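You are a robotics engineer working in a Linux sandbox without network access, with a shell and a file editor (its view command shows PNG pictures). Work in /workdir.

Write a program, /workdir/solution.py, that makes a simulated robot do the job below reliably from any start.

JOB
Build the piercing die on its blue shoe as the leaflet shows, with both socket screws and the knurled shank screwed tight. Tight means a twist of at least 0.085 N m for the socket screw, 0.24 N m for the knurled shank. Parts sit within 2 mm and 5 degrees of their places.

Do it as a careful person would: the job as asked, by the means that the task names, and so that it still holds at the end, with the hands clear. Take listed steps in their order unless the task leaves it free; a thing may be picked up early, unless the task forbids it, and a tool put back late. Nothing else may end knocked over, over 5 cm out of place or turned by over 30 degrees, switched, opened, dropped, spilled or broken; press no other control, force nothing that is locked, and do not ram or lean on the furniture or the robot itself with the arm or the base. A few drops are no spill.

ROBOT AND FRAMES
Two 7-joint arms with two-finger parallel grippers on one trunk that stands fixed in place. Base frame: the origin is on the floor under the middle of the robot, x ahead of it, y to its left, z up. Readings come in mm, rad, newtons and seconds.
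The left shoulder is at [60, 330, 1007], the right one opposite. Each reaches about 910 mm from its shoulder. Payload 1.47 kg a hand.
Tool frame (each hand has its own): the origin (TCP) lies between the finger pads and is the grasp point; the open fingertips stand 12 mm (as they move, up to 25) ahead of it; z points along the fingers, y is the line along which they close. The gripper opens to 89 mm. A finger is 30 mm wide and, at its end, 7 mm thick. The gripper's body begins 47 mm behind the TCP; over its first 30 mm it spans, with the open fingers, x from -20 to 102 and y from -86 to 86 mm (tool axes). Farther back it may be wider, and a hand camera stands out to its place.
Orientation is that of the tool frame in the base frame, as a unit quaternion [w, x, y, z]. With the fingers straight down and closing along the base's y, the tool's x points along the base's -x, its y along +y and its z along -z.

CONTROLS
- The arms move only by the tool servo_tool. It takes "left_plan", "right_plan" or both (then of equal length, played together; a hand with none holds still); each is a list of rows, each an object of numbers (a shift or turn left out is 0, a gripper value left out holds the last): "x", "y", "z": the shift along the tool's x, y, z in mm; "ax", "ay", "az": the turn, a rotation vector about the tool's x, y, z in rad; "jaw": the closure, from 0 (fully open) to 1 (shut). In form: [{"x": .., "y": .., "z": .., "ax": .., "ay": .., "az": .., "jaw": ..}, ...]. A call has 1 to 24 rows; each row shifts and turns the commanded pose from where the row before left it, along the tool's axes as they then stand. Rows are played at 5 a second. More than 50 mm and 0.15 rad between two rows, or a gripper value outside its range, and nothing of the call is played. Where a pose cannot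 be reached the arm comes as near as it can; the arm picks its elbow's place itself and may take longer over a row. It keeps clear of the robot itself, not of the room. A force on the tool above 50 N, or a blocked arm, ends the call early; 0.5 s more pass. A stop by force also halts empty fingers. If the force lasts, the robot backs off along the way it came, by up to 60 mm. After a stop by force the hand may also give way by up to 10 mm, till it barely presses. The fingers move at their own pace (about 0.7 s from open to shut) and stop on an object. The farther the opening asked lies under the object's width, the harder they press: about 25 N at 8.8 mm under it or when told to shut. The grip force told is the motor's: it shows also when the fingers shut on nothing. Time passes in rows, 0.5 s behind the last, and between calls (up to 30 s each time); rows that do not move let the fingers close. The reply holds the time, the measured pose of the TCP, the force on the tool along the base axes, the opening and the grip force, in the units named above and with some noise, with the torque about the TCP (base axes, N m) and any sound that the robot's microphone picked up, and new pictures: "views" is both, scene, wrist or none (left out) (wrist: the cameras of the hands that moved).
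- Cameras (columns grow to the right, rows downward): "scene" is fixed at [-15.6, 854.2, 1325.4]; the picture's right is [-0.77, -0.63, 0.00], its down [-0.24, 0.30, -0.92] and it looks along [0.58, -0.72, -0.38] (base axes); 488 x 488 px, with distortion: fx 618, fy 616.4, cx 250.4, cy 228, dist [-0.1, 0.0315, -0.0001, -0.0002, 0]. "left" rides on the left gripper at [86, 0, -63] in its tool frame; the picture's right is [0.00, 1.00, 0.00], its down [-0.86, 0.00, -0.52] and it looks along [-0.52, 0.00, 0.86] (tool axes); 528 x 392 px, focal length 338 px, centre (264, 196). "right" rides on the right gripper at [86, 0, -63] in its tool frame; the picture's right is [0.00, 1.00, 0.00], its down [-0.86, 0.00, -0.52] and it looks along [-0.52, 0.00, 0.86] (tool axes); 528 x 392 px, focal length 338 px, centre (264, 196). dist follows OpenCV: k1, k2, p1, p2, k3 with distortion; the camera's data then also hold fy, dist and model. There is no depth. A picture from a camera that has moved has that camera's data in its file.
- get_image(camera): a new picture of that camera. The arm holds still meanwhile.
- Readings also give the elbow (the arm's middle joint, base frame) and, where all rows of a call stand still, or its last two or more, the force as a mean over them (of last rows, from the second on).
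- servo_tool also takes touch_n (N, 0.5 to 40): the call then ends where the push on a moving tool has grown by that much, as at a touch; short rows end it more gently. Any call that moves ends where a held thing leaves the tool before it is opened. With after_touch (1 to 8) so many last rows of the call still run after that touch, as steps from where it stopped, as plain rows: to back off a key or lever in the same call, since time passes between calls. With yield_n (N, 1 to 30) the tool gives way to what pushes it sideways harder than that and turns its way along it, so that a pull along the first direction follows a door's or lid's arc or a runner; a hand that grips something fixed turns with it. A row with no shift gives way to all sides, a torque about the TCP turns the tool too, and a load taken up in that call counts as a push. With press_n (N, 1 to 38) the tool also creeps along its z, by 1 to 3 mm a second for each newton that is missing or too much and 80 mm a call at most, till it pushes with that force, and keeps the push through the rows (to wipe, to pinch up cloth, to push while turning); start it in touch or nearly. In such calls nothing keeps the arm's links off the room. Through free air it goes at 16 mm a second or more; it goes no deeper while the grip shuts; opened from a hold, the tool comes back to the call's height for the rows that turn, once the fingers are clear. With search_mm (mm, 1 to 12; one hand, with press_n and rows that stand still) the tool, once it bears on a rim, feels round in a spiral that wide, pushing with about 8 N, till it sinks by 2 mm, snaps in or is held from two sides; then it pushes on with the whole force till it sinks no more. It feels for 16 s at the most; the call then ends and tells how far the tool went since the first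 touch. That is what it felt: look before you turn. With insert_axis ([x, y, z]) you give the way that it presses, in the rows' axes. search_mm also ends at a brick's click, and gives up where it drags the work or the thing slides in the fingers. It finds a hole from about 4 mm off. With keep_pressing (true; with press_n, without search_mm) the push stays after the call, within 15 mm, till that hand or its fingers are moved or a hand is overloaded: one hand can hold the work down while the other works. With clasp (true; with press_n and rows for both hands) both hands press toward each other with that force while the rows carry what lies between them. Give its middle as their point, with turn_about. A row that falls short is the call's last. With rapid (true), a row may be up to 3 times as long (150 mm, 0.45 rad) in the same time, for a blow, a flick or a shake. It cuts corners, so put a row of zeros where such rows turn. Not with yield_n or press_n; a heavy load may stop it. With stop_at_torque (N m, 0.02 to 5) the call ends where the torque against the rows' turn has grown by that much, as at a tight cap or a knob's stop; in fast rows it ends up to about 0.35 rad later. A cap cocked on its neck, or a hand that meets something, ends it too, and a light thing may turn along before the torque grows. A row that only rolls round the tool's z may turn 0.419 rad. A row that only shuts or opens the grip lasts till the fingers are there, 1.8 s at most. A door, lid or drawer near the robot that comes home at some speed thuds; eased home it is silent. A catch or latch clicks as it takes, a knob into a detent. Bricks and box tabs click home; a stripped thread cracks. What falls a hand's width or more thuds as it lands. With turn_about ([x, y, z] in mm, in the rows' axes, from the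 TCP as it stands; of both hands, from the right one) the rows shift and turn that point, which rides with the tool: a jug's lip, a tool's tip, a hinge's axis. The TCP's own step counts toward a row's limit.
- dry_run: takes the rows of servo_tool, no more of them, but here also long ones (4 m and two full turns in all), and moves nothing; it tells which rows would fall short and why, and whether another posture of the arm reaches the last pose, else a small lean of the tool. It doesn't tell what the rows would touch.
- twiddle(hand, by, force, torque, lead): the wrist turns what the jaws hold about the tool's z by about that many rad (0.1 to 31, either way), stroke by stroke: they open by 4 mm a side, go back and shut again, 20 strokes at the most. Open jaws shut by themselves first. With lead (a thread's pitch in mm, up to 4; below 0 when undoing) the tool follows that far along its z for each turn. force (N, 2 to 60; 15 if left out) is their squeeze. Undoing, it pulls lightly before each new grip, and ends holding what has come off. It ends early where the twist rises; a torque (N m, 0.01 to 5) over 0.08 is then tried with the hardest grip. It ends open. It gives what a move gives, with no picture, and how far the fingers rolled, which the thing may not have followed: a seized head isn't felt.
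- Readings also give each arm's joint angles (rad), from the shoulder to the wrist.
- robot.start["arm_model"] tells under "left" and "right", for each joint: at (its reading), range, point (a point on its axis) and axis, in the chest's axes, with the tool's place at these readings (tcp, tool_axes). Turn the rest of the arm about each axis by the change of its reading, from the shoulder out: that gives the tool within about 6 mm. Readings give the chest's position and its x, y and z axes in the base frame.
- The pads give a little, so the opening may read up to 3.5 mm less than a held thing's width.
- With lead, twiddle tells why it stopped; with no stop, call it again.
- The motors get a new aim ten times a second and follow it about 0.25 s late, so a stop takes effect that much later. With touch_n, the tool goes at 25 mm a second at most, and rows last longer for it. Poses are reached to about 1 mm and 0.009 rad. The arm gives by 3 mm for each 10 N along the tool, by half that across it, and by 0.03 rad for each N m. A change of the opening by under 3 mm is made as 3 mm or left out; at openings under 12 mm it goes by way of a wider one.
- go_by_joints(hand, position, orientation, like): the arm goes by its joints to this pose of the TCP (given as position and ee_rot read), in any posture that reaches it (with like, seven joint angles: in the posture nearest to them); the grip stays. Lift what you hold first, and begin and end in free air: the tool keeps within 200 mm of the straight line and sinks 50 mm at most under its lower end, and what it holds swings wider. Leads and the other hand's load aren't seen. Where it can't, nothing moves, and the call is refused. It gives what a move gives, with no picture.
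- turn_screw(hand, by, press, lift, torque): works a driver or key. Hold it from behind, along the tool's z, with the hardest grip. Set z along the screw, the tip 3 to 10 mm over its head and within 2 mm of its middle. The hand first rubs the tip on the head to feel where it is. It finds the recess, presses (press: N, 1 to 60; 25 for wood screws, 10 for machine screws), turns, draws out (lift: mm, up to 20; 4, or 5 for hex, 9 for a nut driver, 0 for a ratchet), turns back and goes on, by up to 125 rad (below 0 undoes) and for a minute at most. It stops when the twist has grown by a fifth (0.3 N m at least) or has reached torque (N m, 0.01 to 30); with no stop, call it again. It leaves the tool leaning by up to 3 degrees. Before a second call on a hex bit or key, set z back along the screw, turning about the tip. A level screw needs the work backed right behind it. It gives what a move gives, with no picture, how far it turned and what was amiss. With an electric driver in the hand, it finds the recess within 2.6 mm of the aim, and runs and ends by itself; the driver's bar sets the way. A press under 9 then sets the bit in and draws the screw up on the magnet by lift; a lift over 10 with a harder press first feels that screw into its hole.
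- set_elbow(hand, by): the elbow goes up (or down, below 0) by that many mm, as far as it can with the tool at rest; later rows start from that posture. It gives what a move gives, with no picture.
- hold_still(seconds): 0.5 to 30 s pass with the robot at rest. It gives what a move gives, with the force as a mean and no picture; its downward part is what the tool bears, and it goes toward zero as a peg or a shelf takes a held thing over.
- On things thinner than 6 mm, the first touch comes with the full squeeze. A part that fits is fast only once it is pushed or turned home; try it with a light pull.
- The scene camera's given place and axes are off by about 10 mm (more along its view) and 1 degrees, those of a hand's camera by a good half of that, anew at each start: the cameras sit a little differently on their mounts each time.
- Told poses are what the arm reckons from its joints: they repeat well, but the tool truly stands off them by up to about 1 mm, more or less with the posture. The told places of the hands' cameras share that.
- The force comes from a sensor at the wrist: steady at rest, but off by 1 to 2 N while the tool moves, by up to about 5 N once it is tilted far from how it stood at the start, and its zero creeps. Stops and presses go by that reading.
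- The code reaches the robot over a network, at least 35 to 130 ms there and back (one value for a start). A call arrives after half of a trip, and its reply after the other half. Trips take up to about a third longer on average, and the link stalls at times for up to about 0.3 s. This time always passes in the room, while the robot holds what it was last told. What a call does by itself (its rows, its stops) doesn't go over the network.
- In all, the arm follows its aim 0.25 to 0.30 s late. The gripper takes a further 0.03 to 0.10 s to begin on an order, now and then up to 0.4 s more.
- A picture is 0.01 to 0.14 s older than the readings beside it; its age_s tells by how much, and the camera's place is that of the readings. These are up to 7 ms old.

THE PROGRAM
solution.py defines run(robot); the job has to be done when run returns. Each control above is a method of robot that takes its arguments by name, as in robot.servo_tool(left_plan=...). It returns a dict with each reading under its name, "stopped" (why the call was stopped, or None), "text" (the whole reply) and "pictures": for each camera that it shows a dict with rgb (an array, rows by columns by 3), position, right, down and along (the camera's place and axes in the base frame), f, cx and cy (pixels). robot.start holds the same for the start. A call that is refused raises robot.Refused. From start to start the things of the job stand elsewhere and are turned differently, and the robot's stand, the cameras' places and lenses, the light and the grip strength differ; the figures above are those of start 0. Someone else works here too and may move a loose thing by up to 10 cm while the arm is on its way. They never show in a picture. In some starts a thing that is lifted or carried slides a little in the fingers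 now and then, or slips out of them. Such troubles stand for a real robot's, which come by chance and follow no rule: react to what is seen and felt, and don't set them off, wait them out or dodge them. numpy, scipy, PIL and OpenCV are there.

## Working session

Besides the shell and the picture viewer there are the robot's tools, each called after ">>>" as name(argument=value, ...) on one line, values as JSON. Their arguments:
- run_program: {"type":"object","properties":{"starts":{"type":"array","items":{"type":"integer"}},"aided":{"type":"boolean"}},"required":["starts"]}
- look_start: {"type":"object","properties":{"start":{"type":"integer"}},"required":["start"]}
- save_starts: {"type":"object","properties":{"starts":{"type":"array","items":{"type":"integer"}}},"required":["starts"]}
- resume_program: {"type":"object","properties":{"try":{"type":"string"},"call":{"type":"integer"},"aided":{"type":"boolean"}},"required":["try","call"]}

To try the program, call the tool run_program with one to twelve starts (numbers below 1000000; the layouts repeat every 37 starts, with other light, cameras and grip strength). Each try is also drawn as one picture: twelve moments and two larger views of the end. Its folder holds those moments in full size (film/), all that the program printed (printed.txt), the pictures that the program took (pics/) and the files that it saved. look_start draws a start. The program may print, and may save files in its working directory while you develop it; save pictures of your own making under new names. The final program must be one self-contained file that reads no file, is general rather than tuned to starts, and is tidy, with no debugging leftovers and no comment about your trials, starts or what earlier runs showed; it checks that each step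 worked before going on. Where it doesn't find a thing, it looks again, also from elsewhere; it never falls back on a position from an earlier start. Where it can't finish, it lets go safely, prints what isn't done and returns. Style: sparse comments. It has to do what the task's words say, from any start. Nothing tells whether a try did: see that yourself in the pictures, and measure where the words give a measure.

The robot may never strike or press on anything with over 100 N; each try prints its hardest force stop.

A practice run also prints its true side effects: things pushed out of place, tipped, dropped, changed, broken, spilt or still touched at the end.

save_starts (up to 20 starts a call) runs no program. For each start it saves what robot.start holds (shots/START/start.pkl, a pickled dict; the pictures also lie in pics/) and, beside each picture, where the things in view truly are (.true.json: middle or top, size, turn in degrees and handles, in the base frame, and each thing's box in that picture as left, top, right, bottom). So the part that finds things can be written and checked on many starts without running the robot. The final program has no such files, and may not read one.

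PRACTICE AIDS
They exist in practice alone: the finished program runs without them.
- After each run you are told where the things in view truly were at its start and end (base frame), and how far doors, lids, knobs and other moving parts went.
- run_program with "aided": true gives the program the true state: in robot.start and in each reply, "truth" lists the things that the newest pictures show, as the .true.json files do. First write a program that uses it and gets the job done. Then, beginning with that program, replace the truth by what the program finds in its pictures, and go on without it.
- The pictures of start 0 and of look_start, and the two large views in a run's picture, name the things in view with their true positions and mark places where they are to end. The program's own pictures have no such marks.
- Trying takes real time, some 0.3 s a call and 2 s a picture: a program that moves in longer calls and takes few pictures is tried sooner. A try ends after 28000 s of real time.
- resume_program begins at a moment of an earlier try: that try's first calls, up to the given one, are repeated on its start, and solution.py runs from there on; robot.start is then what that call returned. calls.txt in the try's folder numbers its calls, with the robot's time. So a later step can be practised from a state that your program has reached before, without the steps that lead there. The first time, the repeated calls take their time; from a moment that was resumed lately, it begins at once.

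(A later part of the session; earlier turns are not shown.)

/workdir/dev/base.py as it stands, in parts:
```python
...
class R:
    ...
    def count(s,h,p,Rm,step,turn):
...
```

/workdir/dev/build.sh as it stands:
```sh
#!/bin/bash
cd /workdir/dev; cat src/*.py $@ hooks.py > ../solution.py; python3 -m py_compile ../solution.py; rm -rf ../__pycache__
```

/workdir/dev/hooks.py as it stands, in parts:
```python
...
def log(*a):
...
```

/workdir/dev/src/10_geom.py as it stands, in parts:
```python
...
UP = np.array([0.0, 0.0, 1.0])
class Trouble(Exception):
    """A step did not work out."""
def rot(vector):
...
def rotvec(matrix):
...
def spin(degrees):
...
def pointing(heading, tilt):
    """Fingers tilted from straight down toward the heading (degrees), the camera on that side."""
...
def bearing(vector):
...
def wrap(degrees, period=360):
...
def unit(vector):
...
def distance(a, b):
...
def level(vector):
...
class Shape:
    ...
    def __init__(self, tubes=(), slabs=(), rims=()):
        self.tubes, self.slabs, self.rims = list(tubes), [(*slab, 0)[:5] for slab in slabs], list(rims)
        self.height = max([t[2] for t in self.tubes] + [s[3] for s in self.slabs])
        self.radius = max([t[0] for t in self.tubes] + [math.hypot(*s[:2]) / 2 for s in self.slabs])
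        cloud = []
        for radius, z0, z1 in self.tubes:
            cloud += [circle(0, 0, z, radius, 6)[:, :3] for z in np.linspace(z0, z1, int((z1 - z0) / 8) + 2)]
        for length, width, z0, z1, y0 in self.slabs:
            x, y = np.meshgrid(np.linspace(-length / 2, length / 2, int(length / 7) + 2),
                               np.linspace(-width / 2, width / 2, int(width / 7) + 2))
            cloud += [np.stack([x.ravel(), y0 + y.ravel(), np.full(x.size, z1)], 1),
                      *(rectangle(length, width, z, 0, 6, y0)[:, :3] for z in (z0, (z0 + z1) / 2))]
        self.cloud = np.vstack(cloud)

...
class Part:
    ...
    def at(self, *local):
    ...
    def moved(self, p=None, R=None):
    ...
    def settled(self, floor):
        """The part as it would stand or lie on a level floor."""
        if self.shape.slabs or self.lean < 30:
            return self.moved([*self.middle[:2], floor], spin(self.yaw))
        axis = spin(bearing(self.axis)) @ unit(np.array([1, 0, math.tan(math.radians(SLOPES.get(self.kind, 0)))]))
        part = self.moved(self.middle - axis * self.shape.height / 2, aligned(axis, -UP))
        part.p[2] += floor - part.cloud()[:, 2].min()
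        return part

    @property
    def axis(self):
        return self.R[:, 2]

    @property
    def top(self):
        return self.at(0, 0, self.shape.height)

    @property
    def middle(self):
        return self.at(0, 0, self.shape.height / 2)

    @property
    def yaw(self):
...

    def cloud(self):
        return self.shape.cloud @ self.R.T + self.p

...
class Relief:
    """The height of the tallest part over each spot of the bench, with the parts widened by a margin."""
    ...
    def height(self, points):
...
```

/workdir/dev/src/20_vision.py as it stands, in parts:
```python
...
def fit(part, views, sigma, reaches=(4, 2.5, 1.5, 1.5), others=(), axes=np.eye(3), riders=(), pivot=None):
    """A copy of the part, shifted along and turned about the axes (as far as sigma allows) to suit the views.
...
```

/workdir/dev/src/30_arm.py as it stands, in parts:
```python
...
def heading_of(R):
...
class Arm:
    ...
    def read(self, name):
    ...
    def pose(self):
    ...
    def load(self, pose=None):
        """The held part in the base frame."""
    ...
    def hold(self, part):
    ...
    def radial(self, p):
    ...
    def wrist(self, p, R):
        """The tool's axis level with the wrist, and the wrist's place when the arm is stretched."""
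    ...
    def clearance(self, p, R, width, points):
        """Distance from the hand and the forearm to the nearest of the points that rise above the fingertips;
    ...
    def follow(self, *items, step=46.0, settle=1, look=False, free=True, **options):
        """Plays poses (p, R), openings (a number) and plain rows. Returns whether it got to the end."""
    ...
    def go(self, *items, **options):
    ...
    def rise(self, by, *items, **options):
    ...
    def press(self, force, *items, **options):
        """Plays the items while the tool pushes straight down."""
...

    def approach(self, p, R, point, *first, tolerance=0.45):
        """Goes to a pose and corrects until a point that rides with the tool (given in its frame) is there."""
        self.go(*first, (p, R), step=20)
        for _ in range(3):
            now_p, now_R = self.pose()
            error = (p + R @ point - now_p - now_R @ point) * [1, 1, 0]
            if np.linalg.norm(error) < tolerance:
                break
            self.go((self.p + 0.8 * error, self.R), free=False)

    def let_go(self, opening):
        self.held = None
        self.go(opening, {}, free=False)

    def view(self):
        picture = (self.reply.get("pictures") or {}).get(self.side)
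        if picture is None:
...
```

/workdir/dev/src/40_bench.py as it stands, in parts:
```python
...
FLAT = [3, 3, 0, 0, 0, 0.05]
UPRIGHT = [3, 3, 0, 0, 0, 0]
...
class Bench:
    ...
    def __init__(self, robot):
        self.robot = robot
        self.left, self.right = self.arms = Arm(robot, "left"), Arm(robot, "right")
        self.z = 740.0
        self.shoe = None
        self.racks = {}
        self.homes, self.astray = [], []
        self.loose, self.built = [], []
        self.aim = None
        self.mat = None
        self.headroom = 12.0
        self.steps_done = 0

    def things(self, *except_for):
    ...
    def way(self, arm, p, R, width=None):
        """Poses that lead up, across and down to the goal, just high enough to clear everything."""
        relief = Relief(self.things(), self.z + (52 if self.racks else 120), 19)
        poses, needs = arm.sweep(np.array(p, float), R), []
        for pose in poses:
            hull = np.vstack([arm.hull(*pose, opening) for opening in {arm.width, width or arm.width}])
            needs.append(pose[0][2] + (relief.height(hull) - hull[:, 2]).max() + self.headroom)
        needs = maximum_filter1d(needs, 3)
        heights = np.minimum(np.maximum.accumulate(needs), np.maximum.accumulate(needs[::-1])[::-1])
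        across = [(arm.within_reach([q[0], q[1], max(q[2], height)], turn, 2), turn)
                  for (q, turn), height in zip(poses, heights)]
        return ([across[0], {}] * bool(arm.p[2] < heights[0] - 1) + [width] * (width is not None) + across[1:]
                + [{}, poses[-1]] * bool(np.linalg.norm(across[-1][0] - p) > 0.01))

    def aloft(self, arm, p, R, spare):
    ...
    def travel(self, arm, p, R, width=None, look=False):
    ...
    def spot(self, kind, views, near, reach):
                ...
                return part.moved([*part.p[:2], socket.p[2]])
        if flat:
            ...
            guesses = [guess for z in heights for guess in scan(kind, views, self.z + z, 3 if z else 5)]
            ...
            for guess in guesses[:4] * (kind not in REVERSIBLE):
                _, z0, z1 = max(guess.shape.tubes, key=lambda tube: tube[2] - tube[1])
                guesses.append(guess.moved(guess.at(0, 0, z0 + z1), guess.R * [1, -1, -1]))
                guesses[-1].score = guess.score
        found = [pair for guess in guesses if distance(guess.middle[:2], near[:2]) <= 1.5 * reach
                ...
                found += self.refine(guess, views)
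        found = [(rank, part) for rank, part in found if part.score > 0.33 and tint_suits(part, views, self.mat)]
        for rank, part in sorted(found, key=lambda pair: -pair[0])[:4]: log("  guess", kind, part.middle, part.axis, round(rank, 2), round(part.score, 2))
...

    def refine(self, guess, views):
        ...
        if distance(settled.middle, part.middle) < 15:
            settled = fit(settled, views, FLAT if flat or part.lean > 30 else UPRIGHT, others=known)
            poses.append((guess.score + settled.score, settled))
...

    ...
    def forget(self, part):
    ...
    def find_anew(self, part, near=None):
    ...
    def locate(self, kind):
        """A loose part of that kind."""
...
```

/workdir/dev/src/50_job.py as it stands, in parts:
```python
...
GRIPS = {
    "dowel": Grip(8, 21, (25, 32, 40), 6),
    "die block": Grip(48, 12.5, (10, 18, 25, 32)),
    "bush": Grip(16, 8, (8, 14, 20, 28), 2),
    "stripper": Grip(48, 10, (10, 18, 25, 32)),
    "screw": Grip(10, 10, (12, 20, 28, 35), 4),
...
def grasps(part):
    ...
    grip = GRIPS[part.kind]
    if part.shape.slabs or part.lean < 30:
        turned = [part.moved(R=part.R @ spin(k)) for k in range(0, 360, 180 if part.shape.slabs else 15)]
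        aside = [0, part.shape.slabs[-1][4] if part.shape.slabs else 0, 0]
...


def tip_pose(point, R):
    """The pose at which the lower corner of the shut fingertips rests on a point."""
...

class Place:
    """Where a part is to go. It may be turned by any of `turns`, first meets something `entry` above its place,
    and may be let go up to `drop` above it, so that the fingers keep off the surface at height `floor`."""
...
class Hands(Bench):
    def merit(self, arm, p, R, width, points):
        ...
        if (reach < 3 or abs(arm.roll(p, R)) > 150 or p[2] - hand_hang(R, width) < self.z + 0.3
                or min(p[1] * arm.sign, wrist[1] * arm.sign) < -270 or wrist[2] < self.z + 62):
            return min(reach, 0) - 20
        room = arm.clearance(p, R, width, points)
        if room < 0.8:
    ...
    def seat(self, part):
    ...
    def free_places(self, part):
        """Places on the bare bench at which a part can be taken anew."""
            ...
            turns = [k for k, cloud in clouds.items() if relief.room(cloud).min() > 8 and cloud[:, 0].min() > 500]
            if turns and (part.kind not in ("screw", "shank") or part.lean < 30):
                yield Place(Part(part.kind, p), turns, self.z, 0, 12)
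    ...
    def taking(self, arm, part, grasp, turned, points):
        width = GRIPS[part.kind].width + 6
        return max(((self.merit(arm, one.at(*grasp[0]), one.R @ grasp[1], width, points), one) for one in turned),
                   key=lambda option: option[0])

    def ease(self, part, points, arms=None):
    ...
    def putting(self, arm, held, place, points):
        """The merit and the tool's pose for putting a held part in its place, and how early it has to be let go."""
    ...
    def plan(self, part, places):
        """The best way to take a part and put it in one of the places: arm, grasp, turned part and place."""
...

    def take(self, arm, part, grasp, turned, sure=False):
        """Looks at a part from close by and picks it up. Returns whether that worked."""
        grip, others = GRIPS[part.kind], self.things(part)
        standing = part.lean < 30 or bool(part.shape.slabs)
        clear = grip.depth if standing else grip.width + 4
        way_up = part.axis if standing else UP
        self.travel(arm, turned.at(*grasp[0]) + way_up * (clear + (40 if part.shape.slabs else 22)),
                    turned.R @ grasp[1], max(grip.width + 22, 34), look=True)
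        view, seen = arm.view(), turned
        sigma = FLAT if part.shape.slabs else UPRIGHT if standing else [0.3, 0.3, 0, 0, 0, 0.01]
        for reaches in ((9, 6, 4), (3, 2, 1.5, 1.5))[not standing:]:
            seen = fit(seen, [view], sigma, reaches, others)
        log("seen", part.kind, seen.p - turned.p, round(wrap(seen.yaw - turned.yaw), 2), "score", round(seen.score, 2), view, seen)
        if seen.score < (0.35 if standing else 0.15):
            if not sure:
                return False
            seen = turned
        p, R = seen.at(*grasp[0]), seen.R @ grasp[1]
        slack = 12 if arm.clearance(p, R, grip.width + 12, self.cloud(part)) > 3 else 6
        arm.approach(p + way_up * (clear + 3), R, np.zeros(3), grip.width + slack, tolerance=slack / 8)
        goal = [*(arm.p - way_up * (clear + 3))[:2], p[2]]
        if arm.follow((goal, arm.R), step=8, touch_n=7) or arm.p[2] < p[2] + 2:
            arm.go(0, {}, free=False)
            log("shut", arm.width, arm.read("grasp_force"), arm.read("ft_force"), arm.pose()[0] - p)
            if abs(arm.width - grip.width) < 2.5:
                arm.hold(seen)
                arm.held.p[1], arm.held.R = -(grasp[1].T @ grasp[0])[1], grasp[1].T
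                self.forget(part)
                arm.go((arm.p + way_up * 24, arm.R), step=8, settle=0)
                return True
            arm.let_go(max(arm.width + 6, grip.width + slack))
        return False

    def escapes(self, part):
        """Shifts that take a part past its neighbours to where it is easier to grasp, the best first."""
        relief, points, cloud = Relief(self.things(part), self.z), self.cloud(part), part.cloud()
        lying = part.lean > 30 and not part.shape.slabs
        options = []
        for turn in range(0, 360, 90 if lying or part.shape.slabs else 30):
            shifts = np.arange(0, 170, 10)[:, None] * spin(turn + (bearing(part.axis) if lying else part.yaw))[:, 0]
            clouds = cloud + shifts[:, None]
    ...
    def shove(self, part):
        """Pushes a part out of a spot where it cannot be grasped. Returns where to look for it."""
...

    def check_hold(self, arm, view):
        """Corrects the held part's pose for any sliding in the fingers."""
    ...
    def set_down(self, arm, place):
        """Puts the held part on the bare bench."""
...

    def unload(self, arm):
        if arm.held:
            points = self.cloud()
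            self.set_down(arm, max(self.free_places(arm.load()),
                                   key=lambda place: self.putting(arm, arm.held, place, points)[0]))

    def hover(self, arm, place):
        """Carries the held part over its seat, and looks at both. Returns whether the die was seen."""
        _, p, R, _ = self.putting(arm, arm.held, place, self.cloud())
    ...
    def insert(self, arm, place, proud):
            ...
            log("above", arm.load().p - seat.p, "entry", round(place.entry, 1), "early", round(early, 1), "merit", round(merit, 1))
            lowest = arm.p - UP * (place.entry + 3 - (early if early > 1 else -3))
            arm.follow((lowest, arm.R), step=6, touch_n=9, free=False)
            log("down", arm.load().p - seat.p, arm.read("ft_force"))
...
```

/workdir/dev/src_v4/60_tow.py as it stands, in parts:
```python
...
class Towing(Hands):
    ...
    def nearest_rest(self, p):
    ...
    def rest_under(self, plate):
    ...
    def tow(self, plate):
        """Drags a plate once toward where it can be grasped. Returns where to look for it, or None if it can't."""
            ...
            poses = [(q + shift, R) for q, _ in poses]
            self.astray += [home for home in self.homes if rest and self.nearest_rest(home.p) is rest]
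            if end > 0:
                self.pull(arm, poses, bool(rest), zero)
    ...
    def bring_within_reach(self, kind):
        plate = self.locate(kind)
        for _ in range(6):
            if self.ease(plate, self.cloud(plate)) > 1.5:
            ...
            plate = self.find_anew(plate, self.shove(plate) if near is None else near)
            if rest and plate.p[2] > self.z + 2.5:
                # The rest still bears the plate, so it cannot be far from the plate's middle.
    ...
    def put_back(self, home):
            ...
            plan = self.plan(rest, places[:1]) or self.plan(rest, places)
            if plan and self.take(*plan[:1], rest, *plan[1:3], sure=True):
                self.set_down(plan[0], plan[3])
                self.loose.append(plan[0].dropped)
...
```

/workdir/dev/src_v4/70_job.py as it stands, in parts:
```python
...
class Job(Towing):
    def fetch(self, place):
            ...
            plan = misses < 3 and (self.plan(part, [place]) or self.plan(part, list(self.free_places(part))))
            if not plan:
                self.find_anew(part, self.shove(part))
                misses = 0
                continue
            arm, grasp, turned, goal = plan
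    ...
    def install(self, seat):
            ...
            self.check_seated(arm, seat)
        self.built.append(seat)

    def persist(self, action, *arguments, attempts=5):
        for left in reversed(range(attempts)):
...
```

```bash
cd /workdir/dev; python3 - <<'E'
def sub(f,a,b):
    s=open(f).read(); assert s.count(a)==1,(f,a,s.count(a)); open(f,'w').write(s.replace(a,b))
def between(f,a,b,new):
    s=open(f).read(); i=s.index(a); j=s.index(b,i); open(f,'w').write(s[:i]+new+s[j:])
sub('src/40_bench.py','part.score > 0.33 and','part.score > 0.37 and')
sub('src/10_geom.py','''        if self.shape.slabs or self.lean < 30:
            return self.moved([*self''','''        if not self.lying:
            return self.moved([*self''')
sub('src/10_geom.py','''    def cloud(self):
''','''    @property
    def lying(self):
        return self.lean > 30 and not self.shape.slabs

    def cloud(self):
''')
sub('src/10_geom.py','''        cloud = []
''','''        self.body = max(self.tubes, key=lambda tube: tube[2] - tube[1], default=None)
        cloud = []
''')
sub('src/40_bench.py','''                _, z0, z1 = max(guess.shape.tubes, key=lambda tube: tube[2] - tube[1])
                guesses.append(guess.moved(guess.at(0, 0, z0 + z1), guess.R * [1, -1, -1]))
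''','''                guesses.append(guess.moved(guess.at(0, 0, sum(guess.shape.body[1:])), guess.R * [1, -1, -1]))
''')
sub('src/40_bench.py','FLAT if flat or part.lean > 30 else UPRIGHT','FLAT if flat or part.lying else UPRIGHT')
sub('src/40_bench.py','''        return ([across[0], {}] * bool(arm.p[2] < heights[0] - 1) + [width] * (width is not None) + across[1:]
                + [{}, poses[-1]] * bool(np.linalg.norm(across[-1][0] - p) > 0.01))
''','''        top = across[-1][0] - p
        down = [(p + unit(top) * left, R) for left in (72, 48, 24, 0) if left < np.linalg.norm(top) - 0.01]
        return ([across[0], {}] * bool(arm.p[2] < heights[0] - 1) + [width] * (width is not None) + across[1:]
                + [{}] * bool(down) + down)
''')
sub('src/40_bench.py','''        self.aim = None
''','''        self.aim = None
        self.vain = []
''')
between('src/30_arm.py','    def approach(','    def let_go','''    def approach(self, p, R, point, *first, tolerance=0.45):
        """Goes to a pose and corrects until a point that rides with the tool (given in its frame) is there.

        Returns whether nothing was in the way.
        """
        if not self.follow(*first, (p, R), step=20, touch_n=12):
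            return False
        for _ in range(3):
            now_p, now_R = self.pose()
            error = (p + R @ point - now_p - now_R @ point) * [1, 1, 0]
            if np.linalg.norm(error) < tolerance:
                break
            self.go((self.p + 0.8 * error, self.R), free=False)
        return True

''')
f='src/50_job.py'
sub(f,'    if part.shape.slabs or part.lean < 30:\n        turned','    if not part.lying:\n        turned')
sub(f,'''or wrist[2] < self.z + 62):
''','''or wrist[2] < self.z + 62
                or any(distance(p, q) < 6 and np.linalg.norm(rotvec(R.T @ S)) < 0.09 for q, S in self.vain)):
''')
sub(f,'''("screw", "shank") or part.lean < 30):''','''("screw", "shank") or not part.lying):''')
sub(f,'''        return max(((self.merit(arm, one.at(*grasp[0]), one.R @ grasp[1], width, points), one) for one in turned),
                   key=lambda option: option[0])
''','''        ways = [0, 40 * part.axis] if part.lean > 5 and not part.lying else [0]
        return max(((min(self.merit(arm, one.at(*grasp[0]) + way, one.R @ grasp[1], width, points) for way in ways), one)
                    for one in turned), key=lambda option: option[0])
''')
between(f,'    def take(','    def check_hold','''    def take(self, arm, part, grasp, turned, sure=False):
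        """Looks at a part from close by and picks it up. Returns whether that worked."""
        grip, points = GRIPS[part.kind], self.cloud(part)
        clear, way_up = (grip.width + 4, UP) if part.lying else (grip.depth, part.axis)
        planned = p, R = turned.at(*grasp[0]), turned.R @ grasp[1]
        above, wide = p + way_up * (clear + (40 if part.shape.slabs else 22)), max(grip.width + 22, 34)
        self.travel(arm, above, R, wide if arm.clearance(above, R, wide, points) > 2 else grip.width + 6, look=True)
        view, seen = arm.view(), turned
        sigma = FLAT if part.shape.slabs else [0.3, 0.3, 0, 0, 0, 0.01] if part.lying else UPRIGHT
        for reaches in ((9, 6, 4), (3, 2, 1.5, 1.5))[part.lying:]:
            seen = fit(seen, [view], sigma, reaches, self.things(part))
        log("seen", part.kind, seen.p - turned.p, round(wrap(seen.yaw - turned.yaw), 2), "score", round(seen.score, 2), view, seen)
        if seen.score < (0.15 if part.lying else 0.35):
            if not sure:
                return False
            seen = turned
        p, R = seen.at(*grasp[0]), seen.R @ grasp[1]
        slack = 12 if arm.clearance(p, R, grip.width + 12, points) > 3 else 6
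        if arm.approach(p + way_up * (clear + 3), R, np.zeros(3), grip.width + slack, tolerance=slack / 8):
            arm.follow(([*(arm.p - way_up * (clear + 3))[:2], p[2]], arm.R), step=8, touch_n=7)
        if arm.p[2] < p[2] + 2:
            arm.go(0, {}, free=False)
            log("shut", arm.width, arm.read("grasp_force"), arm.read("ft_force"), arm.pose()[0] - p)
            if abs(arm.width - grip.width) < 2.5:
                arm.hold(seen)
                arm.held.p[1], arm.held.R = -(grasp[1].T @ grasp[0])[1], grasp[1].T
                self.forget(part)
                arm.go((arm.p + way_up * 24, arm.R), step=8, settle=0)
                return True
            arm.let_go(max(arm.width + 6, grip.width + slack))
        log("vain", arm.pose()[0] - p)
        self.vain.append(planned)
        return False

    def escapes(self, part):
        """Shifts that take a part past its neighbours to where it is easier to grasp, the best first."""
        relief, points, cloud = Relief(self.things(part), self.z), self.cloud(part), part.cloud()
        options = []
        for turn in range(0, 360, 30):
            shifts = np.arange(0, 170, 10)[:, None] * spin(turn + (bearing(part.axis) if part.lying else part.yaw))[:, 0]
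            clouds = cloud + shifts[:, None]
            room = relief.room(clouds)
            bumps = ((relief.height(clouds) > cloud[:, 2] + 3) & (room < -2)).sum(1)
            for n in (2, 4, 6, 9, 12, 16):
                x = clouds[n, :, 0]
                if (bumps[:n + 1].max() > bumps[0] + 2 or x.min() < min(500, cloud[:, 0].min())
                        or x.max() > max(915, cloud[:, 0].max())):
                    break
                there = part.moved(part.p + shifts[n])
                ease = self.ease(there.settled(self.z) if room[n].min() > 0 else there, points)
                far = min(distance(there.middle[:2], arm.shoulder[:2]) for arm in self.arms)
                cost = max(far - 680, 0) / 2 + n + 12 * (part.lying and turn % 180 > 0)
                options.append((10 * np.clip(ease, 0, 6) + min(room[n].min(), 45) - cost, shifts[n]))
        return [shift for _, shift in sorted(options, key=lambda option: -option[0])]

    def bearings(self, part, points):
        """Ways to set the fingertips on top of a part: cost, arm, pose and opening, the best first."""
        shape, spots, options = part.shape, [(0, part.top)], []
        if shape.slabs:
            length, width, _, top, _ = shape.slabs[0]
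            spots = [(6 * math.hypot(u, v), part.at(u * length, v * width, top))
                     for u, v in product((0, -0.2, 0.2, -0.4, 0.4), (0, -0.25, 0.25))]
        elif part.lying:
            radius, z0, z1 = shape.body
            crest = radius * unit(UP - part.axis[2] * part.axis)
            spots = [(6 * abs(u), part.at(0, 0, z0 + (0.5 + u) * (z1 - z0)) + crest) for u in (0, -0.3, 0.3)]
        for arm, (cost, spot), aside, tilt in product(self.arms, spots, range(-90, 91, 15), (8, 18, 28, 38, 50)):
            heading = arm.radial(spot) + aside
            askew = abs(wrap(heading - bearing(part.axis), 180)) * part.lying
            p, R = tip_pose(spot, pointing(heading, tilt))
            # Fingers that are a little apart keep a round part from rolling.
            for opening in [0] * (askew < 55) + ([shape.body[0]] if part.lying and askew < 16 else []):
                merit = self.merit(arm, p, R, opening, points)
                if merit > 0:
                    options.append((merit, cost + askew / 20 - bool(opening), arm, p, R, opening))
        return [option[1:] for option in sorted(options, key=lambda option: option[1] - option[0])]

    def slider(self, part, shifts):
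        """The first of the shifts for which a hand has room, with the arm, its first pose and its opening."""
        points = self.cloud(part)
        starts = self.bearings(part, points)
        sink = UP * (part.middle - part.settled(self.z).middle)
        for shift in shifts:
            rolls = part.lying and abs(unit(shift) @ unit(level(part.axis))) < 0.95
            for _, arm, p, R, opening in [start for start in starts if start[-1] or not rolls][:60]:
                if all(self.merit(arm, p + k * shift - sink * (k == 1), R, opening, points) > 0
                       for k in (0.2, 0.4, 0.6, 0.8, 1)):
                    return shift, arm, p, R, opening
        raise Trouble(f"there is no room to take the {part.kind}")

    def slide(self, part, shifts=None):
        """Drags a part under the fingertips out of a spot where it cannot be grasped. Returns where to look for it."""
        shift, arm, p, R, opening = self.slider(part, shifts or self.escapes(part))
        log("slide", part.kind, arm.side, shift, opening, round(heading_of(R)), round(math.degrees(math.acos(-R[2, 2]))))
        self.travel(arm, p + UP * 25, R, opening)
        zero = arm.read("ft_force")[2]
        if not arm.follow((p - UP * 8, R), step=4, touch_n=4, free=False) and arm.p[2] < p[2] + 8:
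            arm.press(10 + zero, {}, {}, (arm.p + shift, arm.R), {}, step=8)
        log("slid", arm.pose()[0] - p, arm.read("ft_force"), zero)
        self.vain.append((p, R))
        arm.rise(30, step=10)
        return part.middle + level(arm.p - p)

''')
sub(f,'''            lowest = arm.p - UP * (place.entry + 3 - (early if early > 1 else -3))
            arm.follow((lowest, arm.R), step=6''','''            arm.follow(([*arm.p[:2], p[2] + (early if early > 1 else -3)], arm.R), step=6''')
between(f,'    def unload(','    def hover','''    def unload(self, arm):
        if arm.held:
            points, places = self.cloud(), list(self.free_places(arm.load()))
            if not places:
                raise Trouble(f"there is no room to put the {arm.held.kind} down")
            self.set_down(arm, max(places, key=lambda place: self.putting(arm, arm.held, place, points)[0]))

''')
f='src/60_tow.py'
sub(f,'''            self.astray += [home for home in self.homes if rest and self.nearest_rest(home.p) is rest]
''','')
between(f,'        plate = self.locate(kind)\n','            if rest and plate.p[2]','''        plate, stuck = self.locate(kind), False
        for _ in range(7):
            if self.ease(plate, self.cloud(plate)) > 1.5:
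                return plate
            before, rest = plate, self.rest_under(plate)
            self.astray += [home for home in self.homes if rest and self.nearest_rest(home.p) is rest]
            near = None if stuck and not rest else self.tow(plate)
            plate = self.find_anew(plate, self.slide(plate) if near is None else near)
            stuck = not stuck and distance(plate.p, before.p) < 5
''')
sub(f,'''            if plan and self.take(*plan[:1], rest, *plan[1:3], sure=True):
''','''            if not plan:
                rest.p += level(self.slide(rest, [level(place.part.p - rest.p) for place in places]) - rest.middle)
            elif self.take(plan[0], rest, *plan[1:3], sure=True):
''')
f='src/70_job.py'
sub(f,'self.shove(part)','self.slide(part)')
sub(f,'''        self.built.append(seat)
''','''        self.built.append(seat)
        self.vain = []
''')
s=open('/tmp/q.py').read()
a=s.index("        for shift in J.escapes(part)[:30]:"); b=s.index("    res=(res or")
s=s[:a]+'''        try: shift,arm,p,R,op=J.slider(part,J.escapes(part))
        except Trouble: break
        part.p=part.p+shift; steps+=' %s%s'%(shift[:2].round(),'V'*bool(op)); res='direct' if J.plan(part,[J.seat(seat)]) else 'via' if J.plan(part,list(J.free_places(part))) else None
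'''+s[b:]
s=s.replace("default_rng(1)","default_rng(int(sys.argv[1]))").replace("range(120)","range(int(sys.argv[2]))").replace("['pillar','dowel','stripper','die block','shank','screw','spring','punch plate']","['pillar','pillar','stripper','die block','shank','shank','spring','punch plate']")
s=s.replace("if res not in('direct','via'):","if res.count('[')>1 or 'STUCK' in res:")
open('t15.py','w').write(s)
E
(timeout 560 python3 t15.py 1 64 > /tmp/a0 2>&1 & timeout 560 python3 t15.py 2 64 > /tmp/a1 2>&1; wait) ; cat /tmp/a0 /tmp/a1 | cut -c1-150
```

```text
pillar [774. 118. 749.] -119 direct [29. 53.] [ -4. 160.]V 2s
shank [ 784. -186.  756.] -130 STUCK [13. 15.] [-13. -15.] [13. 15.] [-13. -15.] 8s
shank [ 872. -230.  756.] -28 via [   3. -120.]V [-136.  -84.]V [-35.  19.]V 1s
pillar [827. 172. 749.] 94 STUCK [-4. 60.] [ -8. 120.] [-1. 20.] [-1. 20.] 4s
die block [563. -39. 748.] 16 direct [19.  6.] [14. 14.] 4s
spring [851. 171. 753.] 68 STUCK [33. 84.] [ -7. -19.] [ 7. 19.] [ -7. -19.] 4s
die block [ 805. -265.  748.] 99 direct [  25. -158.] [-124. -101.] 2s
shank [ 870. -187.  756.] 56 direct [ -10. -160.]V [ -89. -133.]V [ -89. -133.]V 2s
Counter({'direct': 52, 'via': 9, 'STUCK': 3})
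die block [812. 150. 748.] -122 STUCK [-21. -34.] [10. 17.] [-10. -17.] [10. 17.] 5s
shank [ 785. -159.  756.] -55 STUCK [ 11. -16.]V [-11.  16.] [ 11. -16.]V [-11.  16.] 2s
shank [ 855. -294.  756.] -8 via [ -98. -126.]V [-56. -23.]V 1s
punch plate [822. 243. 745.] 59 STUCK [ 17. -10.] [ -0. -20.] [-10. -17.] [10. 17.] 5s
shank [857. -48. 756.] 68 STUCK [ 8. 18.] [ -8. -18.] [ 8. 18.] [ -8. -18.] 1s
shank [782. -33. 756.] 101 STUCK 1s
shank [ 773. -253.  756.] -24 STUCK [ 37. -16.]V [18. -8.] [-18.   8.]V [18. -8.] 3s
shank [ 846. -262.  756.] 87 STUCK [  -6. -120.] [ -1. -20.] [ 1. 20.] [ -1. -20.] 3s
punch plate [798.  21. 745.] 104 STUCK [-5. 19.] [  5. -19.] [-5. 19.] [  5. -19.] 8s
Counter({'direct': 49, 'STUCK': 8, 'via': 7})
```

```bash
cd /workdir/dev; python3 - <<'E'
def between(f,a,b,new):
    s=open(f).read(); i=s.index(a); j=s.index(b,i); open(f,'w').write(s[:i]+new+s[j:])
def sub(f,a,b):
    s=open(f).read(); assert s.count(a)==1,(f,a,s.count(a)); open(f,'w').write(s.replace(a,b))
f='src/50_job.py'
between(f,'    def bearings(','    def slider','')
sub(f,'''class Place:
''','''def footholds(part):
    """Yields ways to set the fingertips on top of a part: a cost, the tool's pose and the opening."""
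    shape, spots, tilts = part.shape, [(0, part.top)], (8, 18, 28, 38, 50)
    if shape.slabs:
        length, width, _, top, _ = shape.slabs[0]
        spots = [(6 * math.hypot(u, v), part.at(u * length, v * width, top))
                 for u, v in product((0, -0.2, 0.2, -0.4, 0.4), (0, -0.25, 0.25))]
    elif part.lying:
        radius, z0, z1 = shape.body
        spots, crest = [], radius * unit(UP - part.axis[2] * part.axis)
        for u in (0, -0.3, 0.3):
            centre = part.at(0, 0, z0 + (0.5 + u) * (z1 - z0))
            spots.append((6 * abs(u) + 1, centre + crest))
            # Fingers that straddle the part keep it from rolling.
            for aside, tilt, roll in product((0, 180), tilts, (0, -0.2, 0.2, -0.38, 0.38)):
                p, R = tip_pose(0.75 * crest, pointing(bearing(part.axis) + aside, tilt))
                turn = rot(roll * part.axis)
                yield 6 * abs(u) + 4 * abs(roll), (centre + turn @ p, turn @ R), 1.3 * radius
    for (cost, spot), heading, tilt in product(spots, range(-120, 121, 15), tilts):
        askew = abs(wrap(heading - bearing(part.axis), 180)) * part.lying
        if askew < 55:
            yield cost + askew / 20, tip_pose(spot, pointing(heading, tilt)), 0


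class Place:
''')
between(f,'    def slider(','    def slide(','''    def slider(self, part, shifts):
        """The first of the shifts for which a hand has room, with the arm, its first pose and its opening."""
        points, sink = self.cloud(part), UP * (part.middle - part.settled(self.z).middle)
        starts = [(cost, self.merit(arm, *pose, opening, points), arm, pose, opening)
                  for arm in self.arms for cost, pose, opening in footholds(part)]
        starts = [start[2:] for start in sorted(starts, key=lambda start: start[0] - start[1]) if start[1] > 0]
        for shift in shifts:
            rolls = part.lying and abs(unit(shift) @ unit(level(part.axis))) < 0.95
            for arm, (p, R), opening in [start for start in starts if start[-1] or not rolls][:60]:
                if all(self.merit(arm, p + k * shift - sink * (k == 1), R, opening, points) > 0
                       for k in (0.2, 0.4, 0.6, 0.8, 1)):
                    return shift, arm, p, R, opening
        raise Trouble(f"there is no room to take the {part.kind}")

''')
E
(timeout 560 python3 t15.py 1 64 > /tmp/a0 2>&1 & timeout 560 python3 t15.py 2 64 > /tmp/a1 2>&1; wait) ; cat /tmp/a0 /tmp/a1 | cut -c1-150
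```

```text
pillar [774. 118. 749.] -119 direct [29. 53.]V [ -4. 160.]V 2s
shank [ 784. -186.  756.] -130 STUCK [13. 15.] [-13. -15.] [13. 15.] [-13. -15.] 8s
shank [ 872. -230.  756.] -28 via [   3. -120.]V [-136.  -84.]V [-35.  19.]V 1s
pillar [827. 172. 749.] 94 direct [-4. 60.]V [ -8. 120.]V [-81.  40.]V 3s
die block [563. -39. 748.] 16 direct [19.  6.] [14. 14.] 4s
die block [ 805. -265.  748.] 99 direct [  25. -158.] [-124. -101.] 2s
shank [ 870. -187.  756.] 56 direct [ -10. -160.]V [ -89. -133.]V [ -89. -133.]V 1s
Counter({'direct': 54, 'via': 9, 'STUCK': 1})
die block [812. 150. 748.] -122 STUCK [-21. -34.] [10. 17.] [-10. -17.] [10. 17.] 4s
shank [ 785. -159.  756.] -55 STUCK [ 11. -16.] [-11.  16.] [ 11. -16.] [-11.  16.] 2s
shank [ 855. -294.  756.] -8 via [ -98. -126.]V [-56. -23.]V 1s
punch plate [822. 243. 745.] 59 STUCK [ 17. -10.] [ -0. -20.] [-10. -17.] [10. 17.] 4s
shank [857. -48. 756.] 68 STUCK [ 8. 18.] [-20.  -3.]V [-20.  -3.]V [ -8. -18.] 3s
shank [782. -33. 756.] 101 STUCK 1s
shank [ 773. -253.  756.] -24 via [-35.  48.]V [-159.  -17.]V 2s
shank [ 846. -262.  756.] 87 direct [  -6. -120.]V [-107.  -55.]V 1s
punch plate [798.  21. 745.] 104 STUCK [-5. 19.] [  5. -19.] [-5. 19.] [  5. -19.] 8s
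Counter({'direct': 50, 'via': 8, 'STUCK': 6})
```

```bash
cd /workdir/dev; printf '\nMODES = {}\nSEED = 1\nRESUME = None\n' > plain.py; ./build.sh plain.py; (python3 t12.py "[12,13,14]" 80 > /tmp/m1.txt &  python3 t12.py "[15,18,4]" 80 > /tmp/m2.txt; wait; cat /tmp/m1.txt /tmp/m2.txt | cut -c1-200); python3 -m pyflakes ../solution.py 2>&1 | head
```

```text
12 t=825 n=365 sw=1 cpu 12 ['stripper 2 10']
13 t=833 n=369 sw=1 cpu 18 []
14 t=835 n=368 sw=0 cpu 15 ['stripper 4 10']
15 t=831 n=369 sw=1 cpu 14 []
18 t=846 n=372 sw=1 cpu 31 ['PUSH backing plate', 'there is no room to take the rest']
4 t=870 n=383 sw=2 cpu 20 ['PUSH backing plate', 'die block 4 10']
python3.13: No module named pyflakes
```

>>> run_program(starts=[49,50,51,52])

```text
start 49: the program ran to its end; ended at 521 s after 202 calls; force stops 0; side effects: none; picture: runs/019_start49/film.png
truly, at the start (base frame, mm): die block middle [579.0, 198.0, 747.0], turned -78.0 degrees; stripper bridge middle [589.0, -287.0, 746.0], turned -95.0 degrees; punch plate middle [863.0, 60.0, 758.0], turned -89.0 degrees; backing plate middle [816.0, -213.0, 757.0], turned -83.0 degrees; guide pillar middle [720.0, 231.0, 796.0], turned -69.0 degrees; die spring middle [528.0, -80.0, 765.0], turned -79.0 degrees; steel dowel middle [662.0, 215.0, 768.0], turned -69.0 degrees; die bush middle [556.0, 13.0, 747.0], turned -66.0 degrees; piercing punch middle [653.0, -259.0, 765.0], turned -90.0 degrees; guide pillar middle [748.0, 156.0, 796.0], turned -69.0 degrees; die spring middle [615.0, -179.0, 765.0], turned -74.0 degrees; steel dowel middle [678.0, 172.0, 768.0], turned -69.0 degrees; die bush middle [592.0, -39.0, 747.0], turned -78.0 degrees; piercing punch middle [653.0, -304.0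, 765.0], turned -90.0 degrees; socket screw middle [653.0, -349.0, 765.0], turned -90.0 degrees; socket screw middle [713.0, -349.0, 765.0], turned -90.0 degrees
truly, at the end (base frame, mm): die block middle [710.0, -50.0, 769.0], turned -90.0 degrees; stripper bridge middle [710.0, -50.0, 783.0], turned -89.0 degrees; punch plate middle [863.0, 60.0, 758.0], turned -89.0 degrees; backing plate middle [754.0, -421.0, 744.0], turned -104.0 degrees; die spring middle [528.0, -80.0, 765.0], turned -79.0 degrees; steel dowel middle [698.0, -4.0, 769.0], turned -78.0 degrees; die bush middle [710.0, -31.0, 769.0], turned -86.0 degrees; piercing punch middle [653.0, -259.0, 765.0], turned -90.0 degrees; guide pillar middle [748.0, 156.0, 796.0], turned -69.0 degrees; die spring middle [615.0, -179.0, 765.0], turned -74.0 degrees; steel dowel middle [722.0, -96.0, 769.0], turned -78.0 degrees; die bush middle [710.0, -69.0, 769.0], turned -23.0 degrees; piercing punch middle [653.0, -304.0, 765.0], turned -90.0 degrees; socket screw middle [722.0, -4.0, 776.0], turned -117.0 degrees; socket screw middle [715.0, -140.0, 761.0], turned 130.0 degrees; knurled shank middle [694.0, 130.0, 780.0], turned -69.0 degrees
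Stopped: the screw is not between the fingers. Not done: screw, pillar, spring, punch plate, punch, backing plate, shank.

start 50: the program ran to its end; ended at 1137 s after 434 calls; force stops 0; side effects: none; picture: runs/019_start50/film.png
truly, at the start (base frame, mm): die block middle [584.0, 208.0, 747.0], turned -95.0 degrees; stripper bridge middle [576.0, -283.0, 746.0], turned -99.0 degrees; punch plate middle [862.0, 63.0, 758.0], turned -98.0 degrees; backing plate middle [800.0, -166.0, 757.0], turned -89.0 degrees; guide pillar middle [725.0, 226.0, 796.0], turned -75.0 degrees; die spring middle [583.0, 30.0, 765.0], turned -116.0 degrees; steel dowel middle [666.0, 215.0, 768.0], turned -75.0 degrees; die bush middle [549.0, -25.0, 747.0], turned -125.0 degrees; piercing punch middle [647.0, -246.0, 765.0], turned -82.0 degrees; guide pillar middle [747.0, 149.0, 796.0], turned -75.0 degrees; die spring middle [568.0, -132.0, 765.0], turned -72.0 degrees; steel dowel middle [678.0, 172.0, 768.0], turned -75.0 degrees; die bush middle [630.0, -27.0, 747.0], turned -72.0 degrees; piercing punch middle [654.0, -290.0, 765.0], turned -82.0 degrees; socket screw middle [660.0, -335.0, 765.0], turned -82.0 degrees; socket screw middle [720.0, -326.0, 765.0], turned -82.0 degrees
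truly, at the end (base frame, mm): die block middle [710.0, -51.0, 769.0], turned -90.0 degrees; stripper bridge middle [710.0, -51.0, 783.0], turned -90.0 degrees; punch plate middle [710.0, -51.0, 817.0], turned -89.0 degrees; backing plate middle [709.0, -51.0, 826.0], turned -89.0 degrees; guide pillar middle [709.0, 34.0, 796.0], turned -78.0 degrees; die spring middle [709.0, 34.0, 787.0], turned -114.0 degrees; guide pillar middle [711.0, -136.0, 796.0], turned -78.0 degrees; die spring middle [711.0, -135.0, 787.0], turned -66.0 degrees; steel dowel middle [722.0, -96.0, 768.0], turned -79.0 degrees; socket screw middle [722.0, -4.0, 776.0], turned -81.0 degrees; knurled shank middle [710.0, -51.0, 848.0], turned -79.0 degrees; hex key middle [708.0, -252.0, 802.0], turned -82.0 degrees; pin block middle [683.0, -286.0, 767.0], turned -82.0 degrees; pin block middle [707.0, 179.0, 751.0], turned -75.0 degrees; plate rest middle [799.0, -186.0, 746.0], turned -91.0 degrees

start 51: the program ran to its end; ended at 1150 s after 451 calls; force stops 0; side effects: none; picture: runs/019_start51/film.png
truly, at the start (base frame, mm): die block middle [561.0, 169.0, 747.0], turned -90.0 degrees; stripper bridge middle [588.0, -260.0, 746.0], turned -91.0 degrees; punch plate middle [871.0, 69.0, 758.0], turned -79.0 degrees; backing plate middle [846.0, -163.0, 757.0], turned -97.0 degrees; guide pillar middle [724.0, 216.0, 796.0], turned -90.0 degrees; die spring middle [583.0, 46.0, 765.0], turned -99.0 degrees; steel dowel middle [664.0, 221.0, 768.0], turned -90.0 degrees; die bush middle [609.0, -18.0, 747.0], turned -85.0 degrees; piercing punch middle [658.0, -278.0, 765.0], turned -55.0 degrees; guide pillar middle [724.0, 136.0, 796.0], turned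 -90.0 degrees; die spring middle [556.0, -161.0, 765.0], turned -81.0 degrees; steel dowel middle [664.0, 176.0, 768.0], turned -90.0 degrees; die bush middle [559.0, -6.0, 747.0], turned -74.0 degrees; piercing punch middle [684.0, -315.0, 765.0], turned -55.0 degrees; socket screw middle [709.0, -352.0, 765.0], turned -55.0 degrees; socket screw middle [759.0, -318.0, 765.0], turned -55.0 degrees
truly, at the end (base frame, mm): die block middle [710.0, -50.0, 769.0], turned -90.0 degrees; stripper bridge middle [710.0, -49.0, 783.0], turned -90.0 degrees; punch plate middle [710.0, -50.0, 817.0], turned 89.0 degrees; backing plate middle [710.0, -49.0, 826.0], turned -91.0 degrees; guide pillar middle [711.0, 36.0, 796.0], turned -101.0 degrees; die spring middle [711.0, 36.0, 787.0], turned -97.0 degrees; piercing punch middle [710.0, -30.0, 803.0], turned -61.0 degrees; guide pillar middle [709.0, -135.0, 796.0], turned -101.0 degrees; die spring middle [709.0, -135.0, 787.0], turned -79.0 degrees; steel dowel middle [722.0, -95.0, 768.0], turned -79.0 degrees; piercing punch middle [710.0, -68.0, 803.0], turned -57.0 degrees; socket screw middle [722.0, -4.0, 776.0], turned -84.0 degrees; knurled shank middle [710.0, -50.0, 848.0], turned -98.0 degrees; hex key middle [716.0, -256.0, 802.0], turned -55.0 degrees; pin block middle [709.0, -298.0, 767.0], turned -55.0 degrees; pin block middle [694.0, 176.0, 751.0], turned -90.0 degrees

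start 52: the program ran to its end; ended at 1354 s after 497 calls; force stops 1, the hardest at 50 N; side effects: none; picture: runs/019_start52/film.png
truly, at the start (base frame, mm): die block middle [573.0, 213.0, 747.0], turned -110.0 degrees; stripper bridge middle [545.0, -283.0, 746.0], turned -97.0 degrees; punch plate middle [839.0, 113.0, 758.0], turned -89.0 degrees; backing plate middle [870.0, -193.0, 757.0], turned -101.0 degrees; guide pillar middle [726.0, 253.0, 796.0], turned -99.0 degrees; die spring middle [534.0, 21.0, 765.0], turned -61.0 degrees; steel dowel middle [668.0, 267.0, 768.0], turned -99.0 degrees; die bush middle [630.0, -109.0, 747.0], turned -71.0 degrees; piercing punch middle [653.0, -247.0, 765.0], turned -81.0 degrees; guide pillar middle [714.0, 174.0, 796.0], turned -99.0 degrees; die spring middle [553.0, -96.0, 765.0], turned -73.0 degrees; steel dowel middle [661.0, 222.0, 768.0], turned -99.0 degrees; die bush middle [625.0, 27.0, 747.0], turned -88.0 degrees; piercing punch middle [661.0, -292.0, 765.0], turned -81.0 degrees; socket screw middle [668.0, -336.0, 765.0], turned -81.0 degrees; socket screw middle [727.0, -327.0, 765.0], turned -81.0 degrees
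truly, at the end (base frame, mm): die block middle [710.0, -50.0, 769.0], turned -90.0 degrees; stripper bridge middle [710.0, -50.0, 783.0], turned -90.0 degrees; punch plate middle [709.0, -50.0, 817.0], turned -90.0 degrees; backing plate middle [559.0, -522.0, 744.0], turned -90.0 degrees; guide pillar middle [710.0, 35.0, 796.0], turned -101.0 degrees; die spring middle [710.0, 35.0, 787.0], turned -46.0 degrees; piercing punch middle [592.0, -62.0, 746.0], turned -84.0 degrees; socket screw middle [722.0, -3.0, 776.0], turned -79.0 degrees; knurled shank middle [654.0, 178.0, 780.0], turned -99.0 degrees; pin block middle [690.0, -287.0, 767.0], turned -81.0 degrees; pin block middle [690.0, 218.0, 751.0], turned -99.0 degrees
Stopped: the backing plate does not go in. Not done: backing plate, shank.
```

```bash
cd /workdir/dev; python3 lg.py 019_start49 120 202 1 | cut -c1-130 | head -90
```

```text
120 sits [ 0.3 0.03 -0.05] 0.98 T[] #30
120 plan screw right 12 0 0.0 11.0 10.1 
121 seen screw [-0.54 -0.24 0. ] 0.0 score 0.72 #31
124 shut 9.7 23.9 [-0.1 0.7 0.4] [0.58 0.1 0.18] 
126 inhand [ 0.09 -0. 0.71] -0.14 0.62 #32
126 die [ 0.56 0.3 -0.23] 0.07 score 0.87 #33
128 above [-0.28 -0.32 34.7] entry 32.0 early 5.7 merit 10.7 
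129 down [-0.58 -0.02 5.9] [ 0. 0.3 -0.1] 
132 sits [-0.21 0.04 3.6 ] 0.76 T[] #34
132 plan screw right 28 15 1.4 10.9 10.2 
133 seen screw [-0.82 -0.77 0. ] 0.0 score 0.82 #35
136 shut 9.7 23.6 [-0.4 1.6 1.1] [ 0.77 -0.49 0.05] 
138 inhand [ 0.72 0. -0.07] -1.09 0.6 #36
138 die [-0.74 0.75 -0.37] 0.03 score 0.9 #37
140 above [-0.28 0.28 34.6] entry 32.0 early 5.0 merit 11.2 
141 down [ 1.7 1.23 31.3] [-0.2 1.3 0.9] 
142  * the right tool went since the first touch: [-1.5, 0.1, -7.6] 
142 search [ 0.68 1.22 23.4] [0.4 1.4 8.1] 
144 inhand [ 1.9 -0. 2.8] -2.9 0.42 #38
144 die [ 0.31 -0.79 -0.11] -0.03 score 0.85 #39
145 above [ 0.38 0.14 34.7] entry 32.0 early 7.6 merit 10.1 
146 down [ 4.3 1.8 24.7] [-0.1 1.5 0.3] 
147  * the right tool went since the first touch: [14.6, 3.4, -16.2] | stopped in row 2 (right hand): it sank and bears again, or 
147 search [22.3 6.0 8.2] [-0.2 1.3 1.5] 
150 sits [ 0.07 -0.16 -0.55] 0.26 T[] #40
150 strokes left 60.0 14 
152 die [ 0.47 -1.05 0.85] -0.25 score 0.68 #41
155 stroke 9.7 [1. 2.6 0.1] 120 0.0 0.12 False T[] 
157 stroke 9.7 [-1. 4.7 2. ] 120 0.3 0.12 False T[] 
159 stroke 9.7 [0.1 3.7 2.2] 120 0.7 0.12 False T[] 
161 stroke 9.7 [0.3 3.6 2.7] 120 1.0 0.12 False T[] 
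163 stroke 9.7 [2.3 2. 3.3] 120 1.3 0.12 False T[] 
165 stroke 9.7 [2.6 2.6 4.2] 120 1.7 0.12 False T[] 
167 stroke 9.7 [2.1 3.2 3.4] 120 2.0 0.12 False T[] 
169 stroke 9.7 [0.4 3.7 5.9] 120 2.3 0.12 False T[] 
171 stroke 8.9 [1.8 3.6 5.8] 120 2.7 0.12 False T[] 
173 stroke 8.4 [2.2 2.5 4.9] 120 3.0 0.12 False T[] 
175 stroke 8.4 [1.1 3.1 4.8] 120 3.3 0.12 False T[] 
177 stroke 8.9 [1.4 3.1 6. ] 120 3.7 0.12 False T[] 
179 stroke 8.9 [1.1 0.2 1.5] 59 4.0 0.12 True T[] 
181 stroke 8.9 [-1.1 1. 0.5] 4 4.2 0.12 True T[] 
183 stroke 8.9 [-1.5 2. 1.4] 4 4.2 0.12 True T[] 
185 strokes right 90.0 10 
187 die [-0.69 0.5 0.11] 0.3 score 0.74 #42
190 stroke 0.0 [-0.2 0.3 3.7] 180 0.0 0.12 False T[] 
191 TROUBLE the screw is not between the fingers 
191 strokes right 90.0 10 
192 die [-0.07 -0.22 -0.28] -0.02 score 0.72 #43
195 stroke 0.0 [ 0.4 -0.6 0. ] 180 0.0 0.12 False T[] 
196 TROUBLE the screw is not between the fingers 
196 strokes right 90.0 10 
197 die [-0.27 0.61 -0.29] 0.01 score 0.73 #44
200 stroke 0.0 [ 0.7 -0.7 0.2] 180 0.0 0.12 False T[] 
201 TROUBLE the screw is not between the fingers 
202 end real 2340.2 cpu 51.4 
```

```bash
cd /workdir/dev; python3 lg.py 019_start52 0 999 0 | cut -c1-140 | head -90
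```

```text
18 layout 15 /workdir/runs/019_start52 
18 tow backing plate 1 10 25 40 [ 779.2 -405.1 739.9] -119 
23  * stopped in row 9 (right hand): the force on the tool passed its limit at 50 N
27 found backing plate [ 870.7 -212.3 757.4] [-0.08 0.02 1. ] -100.4 T[] 
27 tow backing plate 1 10 25 26 [ 781.5 -425.7 739.9] -118 
37 found backing plate [ 768.7 -418.1 743.9] [0. 0. 1.] -108.2 T[] 
40 found rest [ 869.1 -192.8 746.4] [0. 0. 1.] -9.0 T[] 
40 rest [-1.29 -0.34 0. ] 2 
65  * the left tool went since the first touch: [-1.2, 0.5, -0.4] | stopped in row 2 (left hand): it sank and bears again, or is held from t
65 search [ 0.82 -1.6 0.46] [-1. -2.7 -0.2] 
145 strokes left 60.0 14 
180 strokes right 90.0 10 
207 strokes left 60.0 14 
216 strokes right 90.0 10 
273 tow punch plate 1 10 25 2 [783.7 338.3 739.9] 109 
283 found punch plate [770.7 335.7 744.9] [0. 0. 1.] -78.9 T[] 
298 found rest [839.8 131.5 746.4] [0. 0. 1.] -173.4 T[] 
298 rest [ 0.76 17.8 0. ] 5 
311  * the right tool went since the first touch: [3.4, 1.8, -7.0] 
311 search [ 5.6 2.8 24.8 ] [1.5 2.2 5.5] 
317  * the right tool went since the first touch: [17.1, 2.1, -19.6] | stopped in row 2 (right hand): it sank and bears again, or is held fr
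317 search [22.4 4.2 9.3 ] [0.3 0.8 0.8] 
321  * the right tool went since the first touch: [2.0, -1.0, -0.1] 
321 wiggled [ 3.1 -0.71 7.9 ] [-2.3 1.4 8.4] 
325 straightened T[] 
328  * the right tool went since the first touch: [-3.9, 1.3, -7.6] | stopped in row 2 (right hand): it sank and bears again, or is held fro
328 wiggled [-3.6 0.69 -0.29] [-0.6 0.4 0.3] 
339  * the right tool went since the first touch: [4.3, 0.3, -8.5] | stopped in row 2 (right hand): it sank and bears again, or is held from
339 search [ 6.6 2.0 23.3] [-1.3 0.6 0.9] 
344  * the right tool went since the first touch: [0.6, 0.2, -21.1] | stopped in row 2 (right hand): it sank and bears again, or is held fro
344 search [-0.49 0.53 9.1 ] [-1. 0.6 0.8] 
348  * the right tool went since the first touch: [2.7, 3.0, -2.3] 
348 wiggled [5.7 4.0 3.4] [-1.9 -0.3 9.9] 
352 straightened T[] 
355  * the right tool went since the first touch: [-0.2, 0.2, -0.4] 
355 wiggled [1.34 2.9 4.3] [1.3 0.1 8.3] 
359 straightened T[] 
373  * the right tool went since the first touch: [-0.3, 0.6, -0.2] 
373 search [ 0.29 0.48 13.5] [ 0.1 -2. 2.7] 
379  * the right tool went since the first touch: [-1.3, -4.4, -0.3] 
379 search [-0.43 -4.0 8.9] [0.2 4.1 1.8] 
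380 TROUBLE the backing plate does not go in 
387 found backing plate [ 559.9 -521.4 743.9] [0. 0. 1.] -90.5 T[] 
399  * the right tool went since the first touch: [0.7, -1.7, -14.6] | stopped in row 2 (right hand): it sank and bears again, or is held fr
399 search [ 1. -1.5 9.9] [-1.3 0. -2.1] 
406  * the right tool went since the first touch: [0.3, -4.2, -0.5] 
406 search [ 1.03 -4.6 9.5] [-2.6 2.7 4. ] 
407 TROUBLE the backing plate does not go in 
414 found backing plate [ 560.9 -520.2 743.9] [0. 0. 1.] -90.4 T[] 
425  * the right tool went since the first touch: [-0.9, -2.1, -14.7] | stopped in row 2 (right hand): it sank and bears again, or is held f
425 search [-0.21 -1.7 9.3 ] [-1.2 0. -1.8] 
434  * the right tool went since the first touch: [-2.8, -6.0, -1.5] 
434 search [-1.6 -5.9 9.6] [ 4.8 11.8 1.1] 
435 TROUBLE the backing plate does not go in 
442 found backing plate [ 559.4 -523.4 743.9] [0. 0. 1.] -90.8 T[] 
457  * the right tool went since the first touch: [-3.0, -0.3, -0.2] 
457 search [-2.1 -0.78 9.3] [ 1.3 -1.4 3. ] 
464  * the right tool went since the first touch: [0.5, -4.6, -0.2] 
464 search [ 2.6 -4.5 9.3] [0.2 3.6 2.1] 
465 TROUBLE the backing plate does not go in 
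472 found backing plate [ 560.1 -520.3 743.9] [0. 0. 1.] -90.4 T[] 
483  * the right tool went since the first touch: [0.8, -2.2, -14.9] | stopped in row 2 (right hand): it sank and bears again, or is held fr
483 search [ 1.6 -1.7 9.3] [-1.2 0.1 -1.5] 
491  * the right tool went since the first touch: [-3.1, -5.9, -1.2] 
491 search [-1.5 -6.0 10.2] [5.5 9.7 1.3] 
492 TROUBLE the backing plate does not go in 
497 end real 6319.4 cpu 88.3 
```

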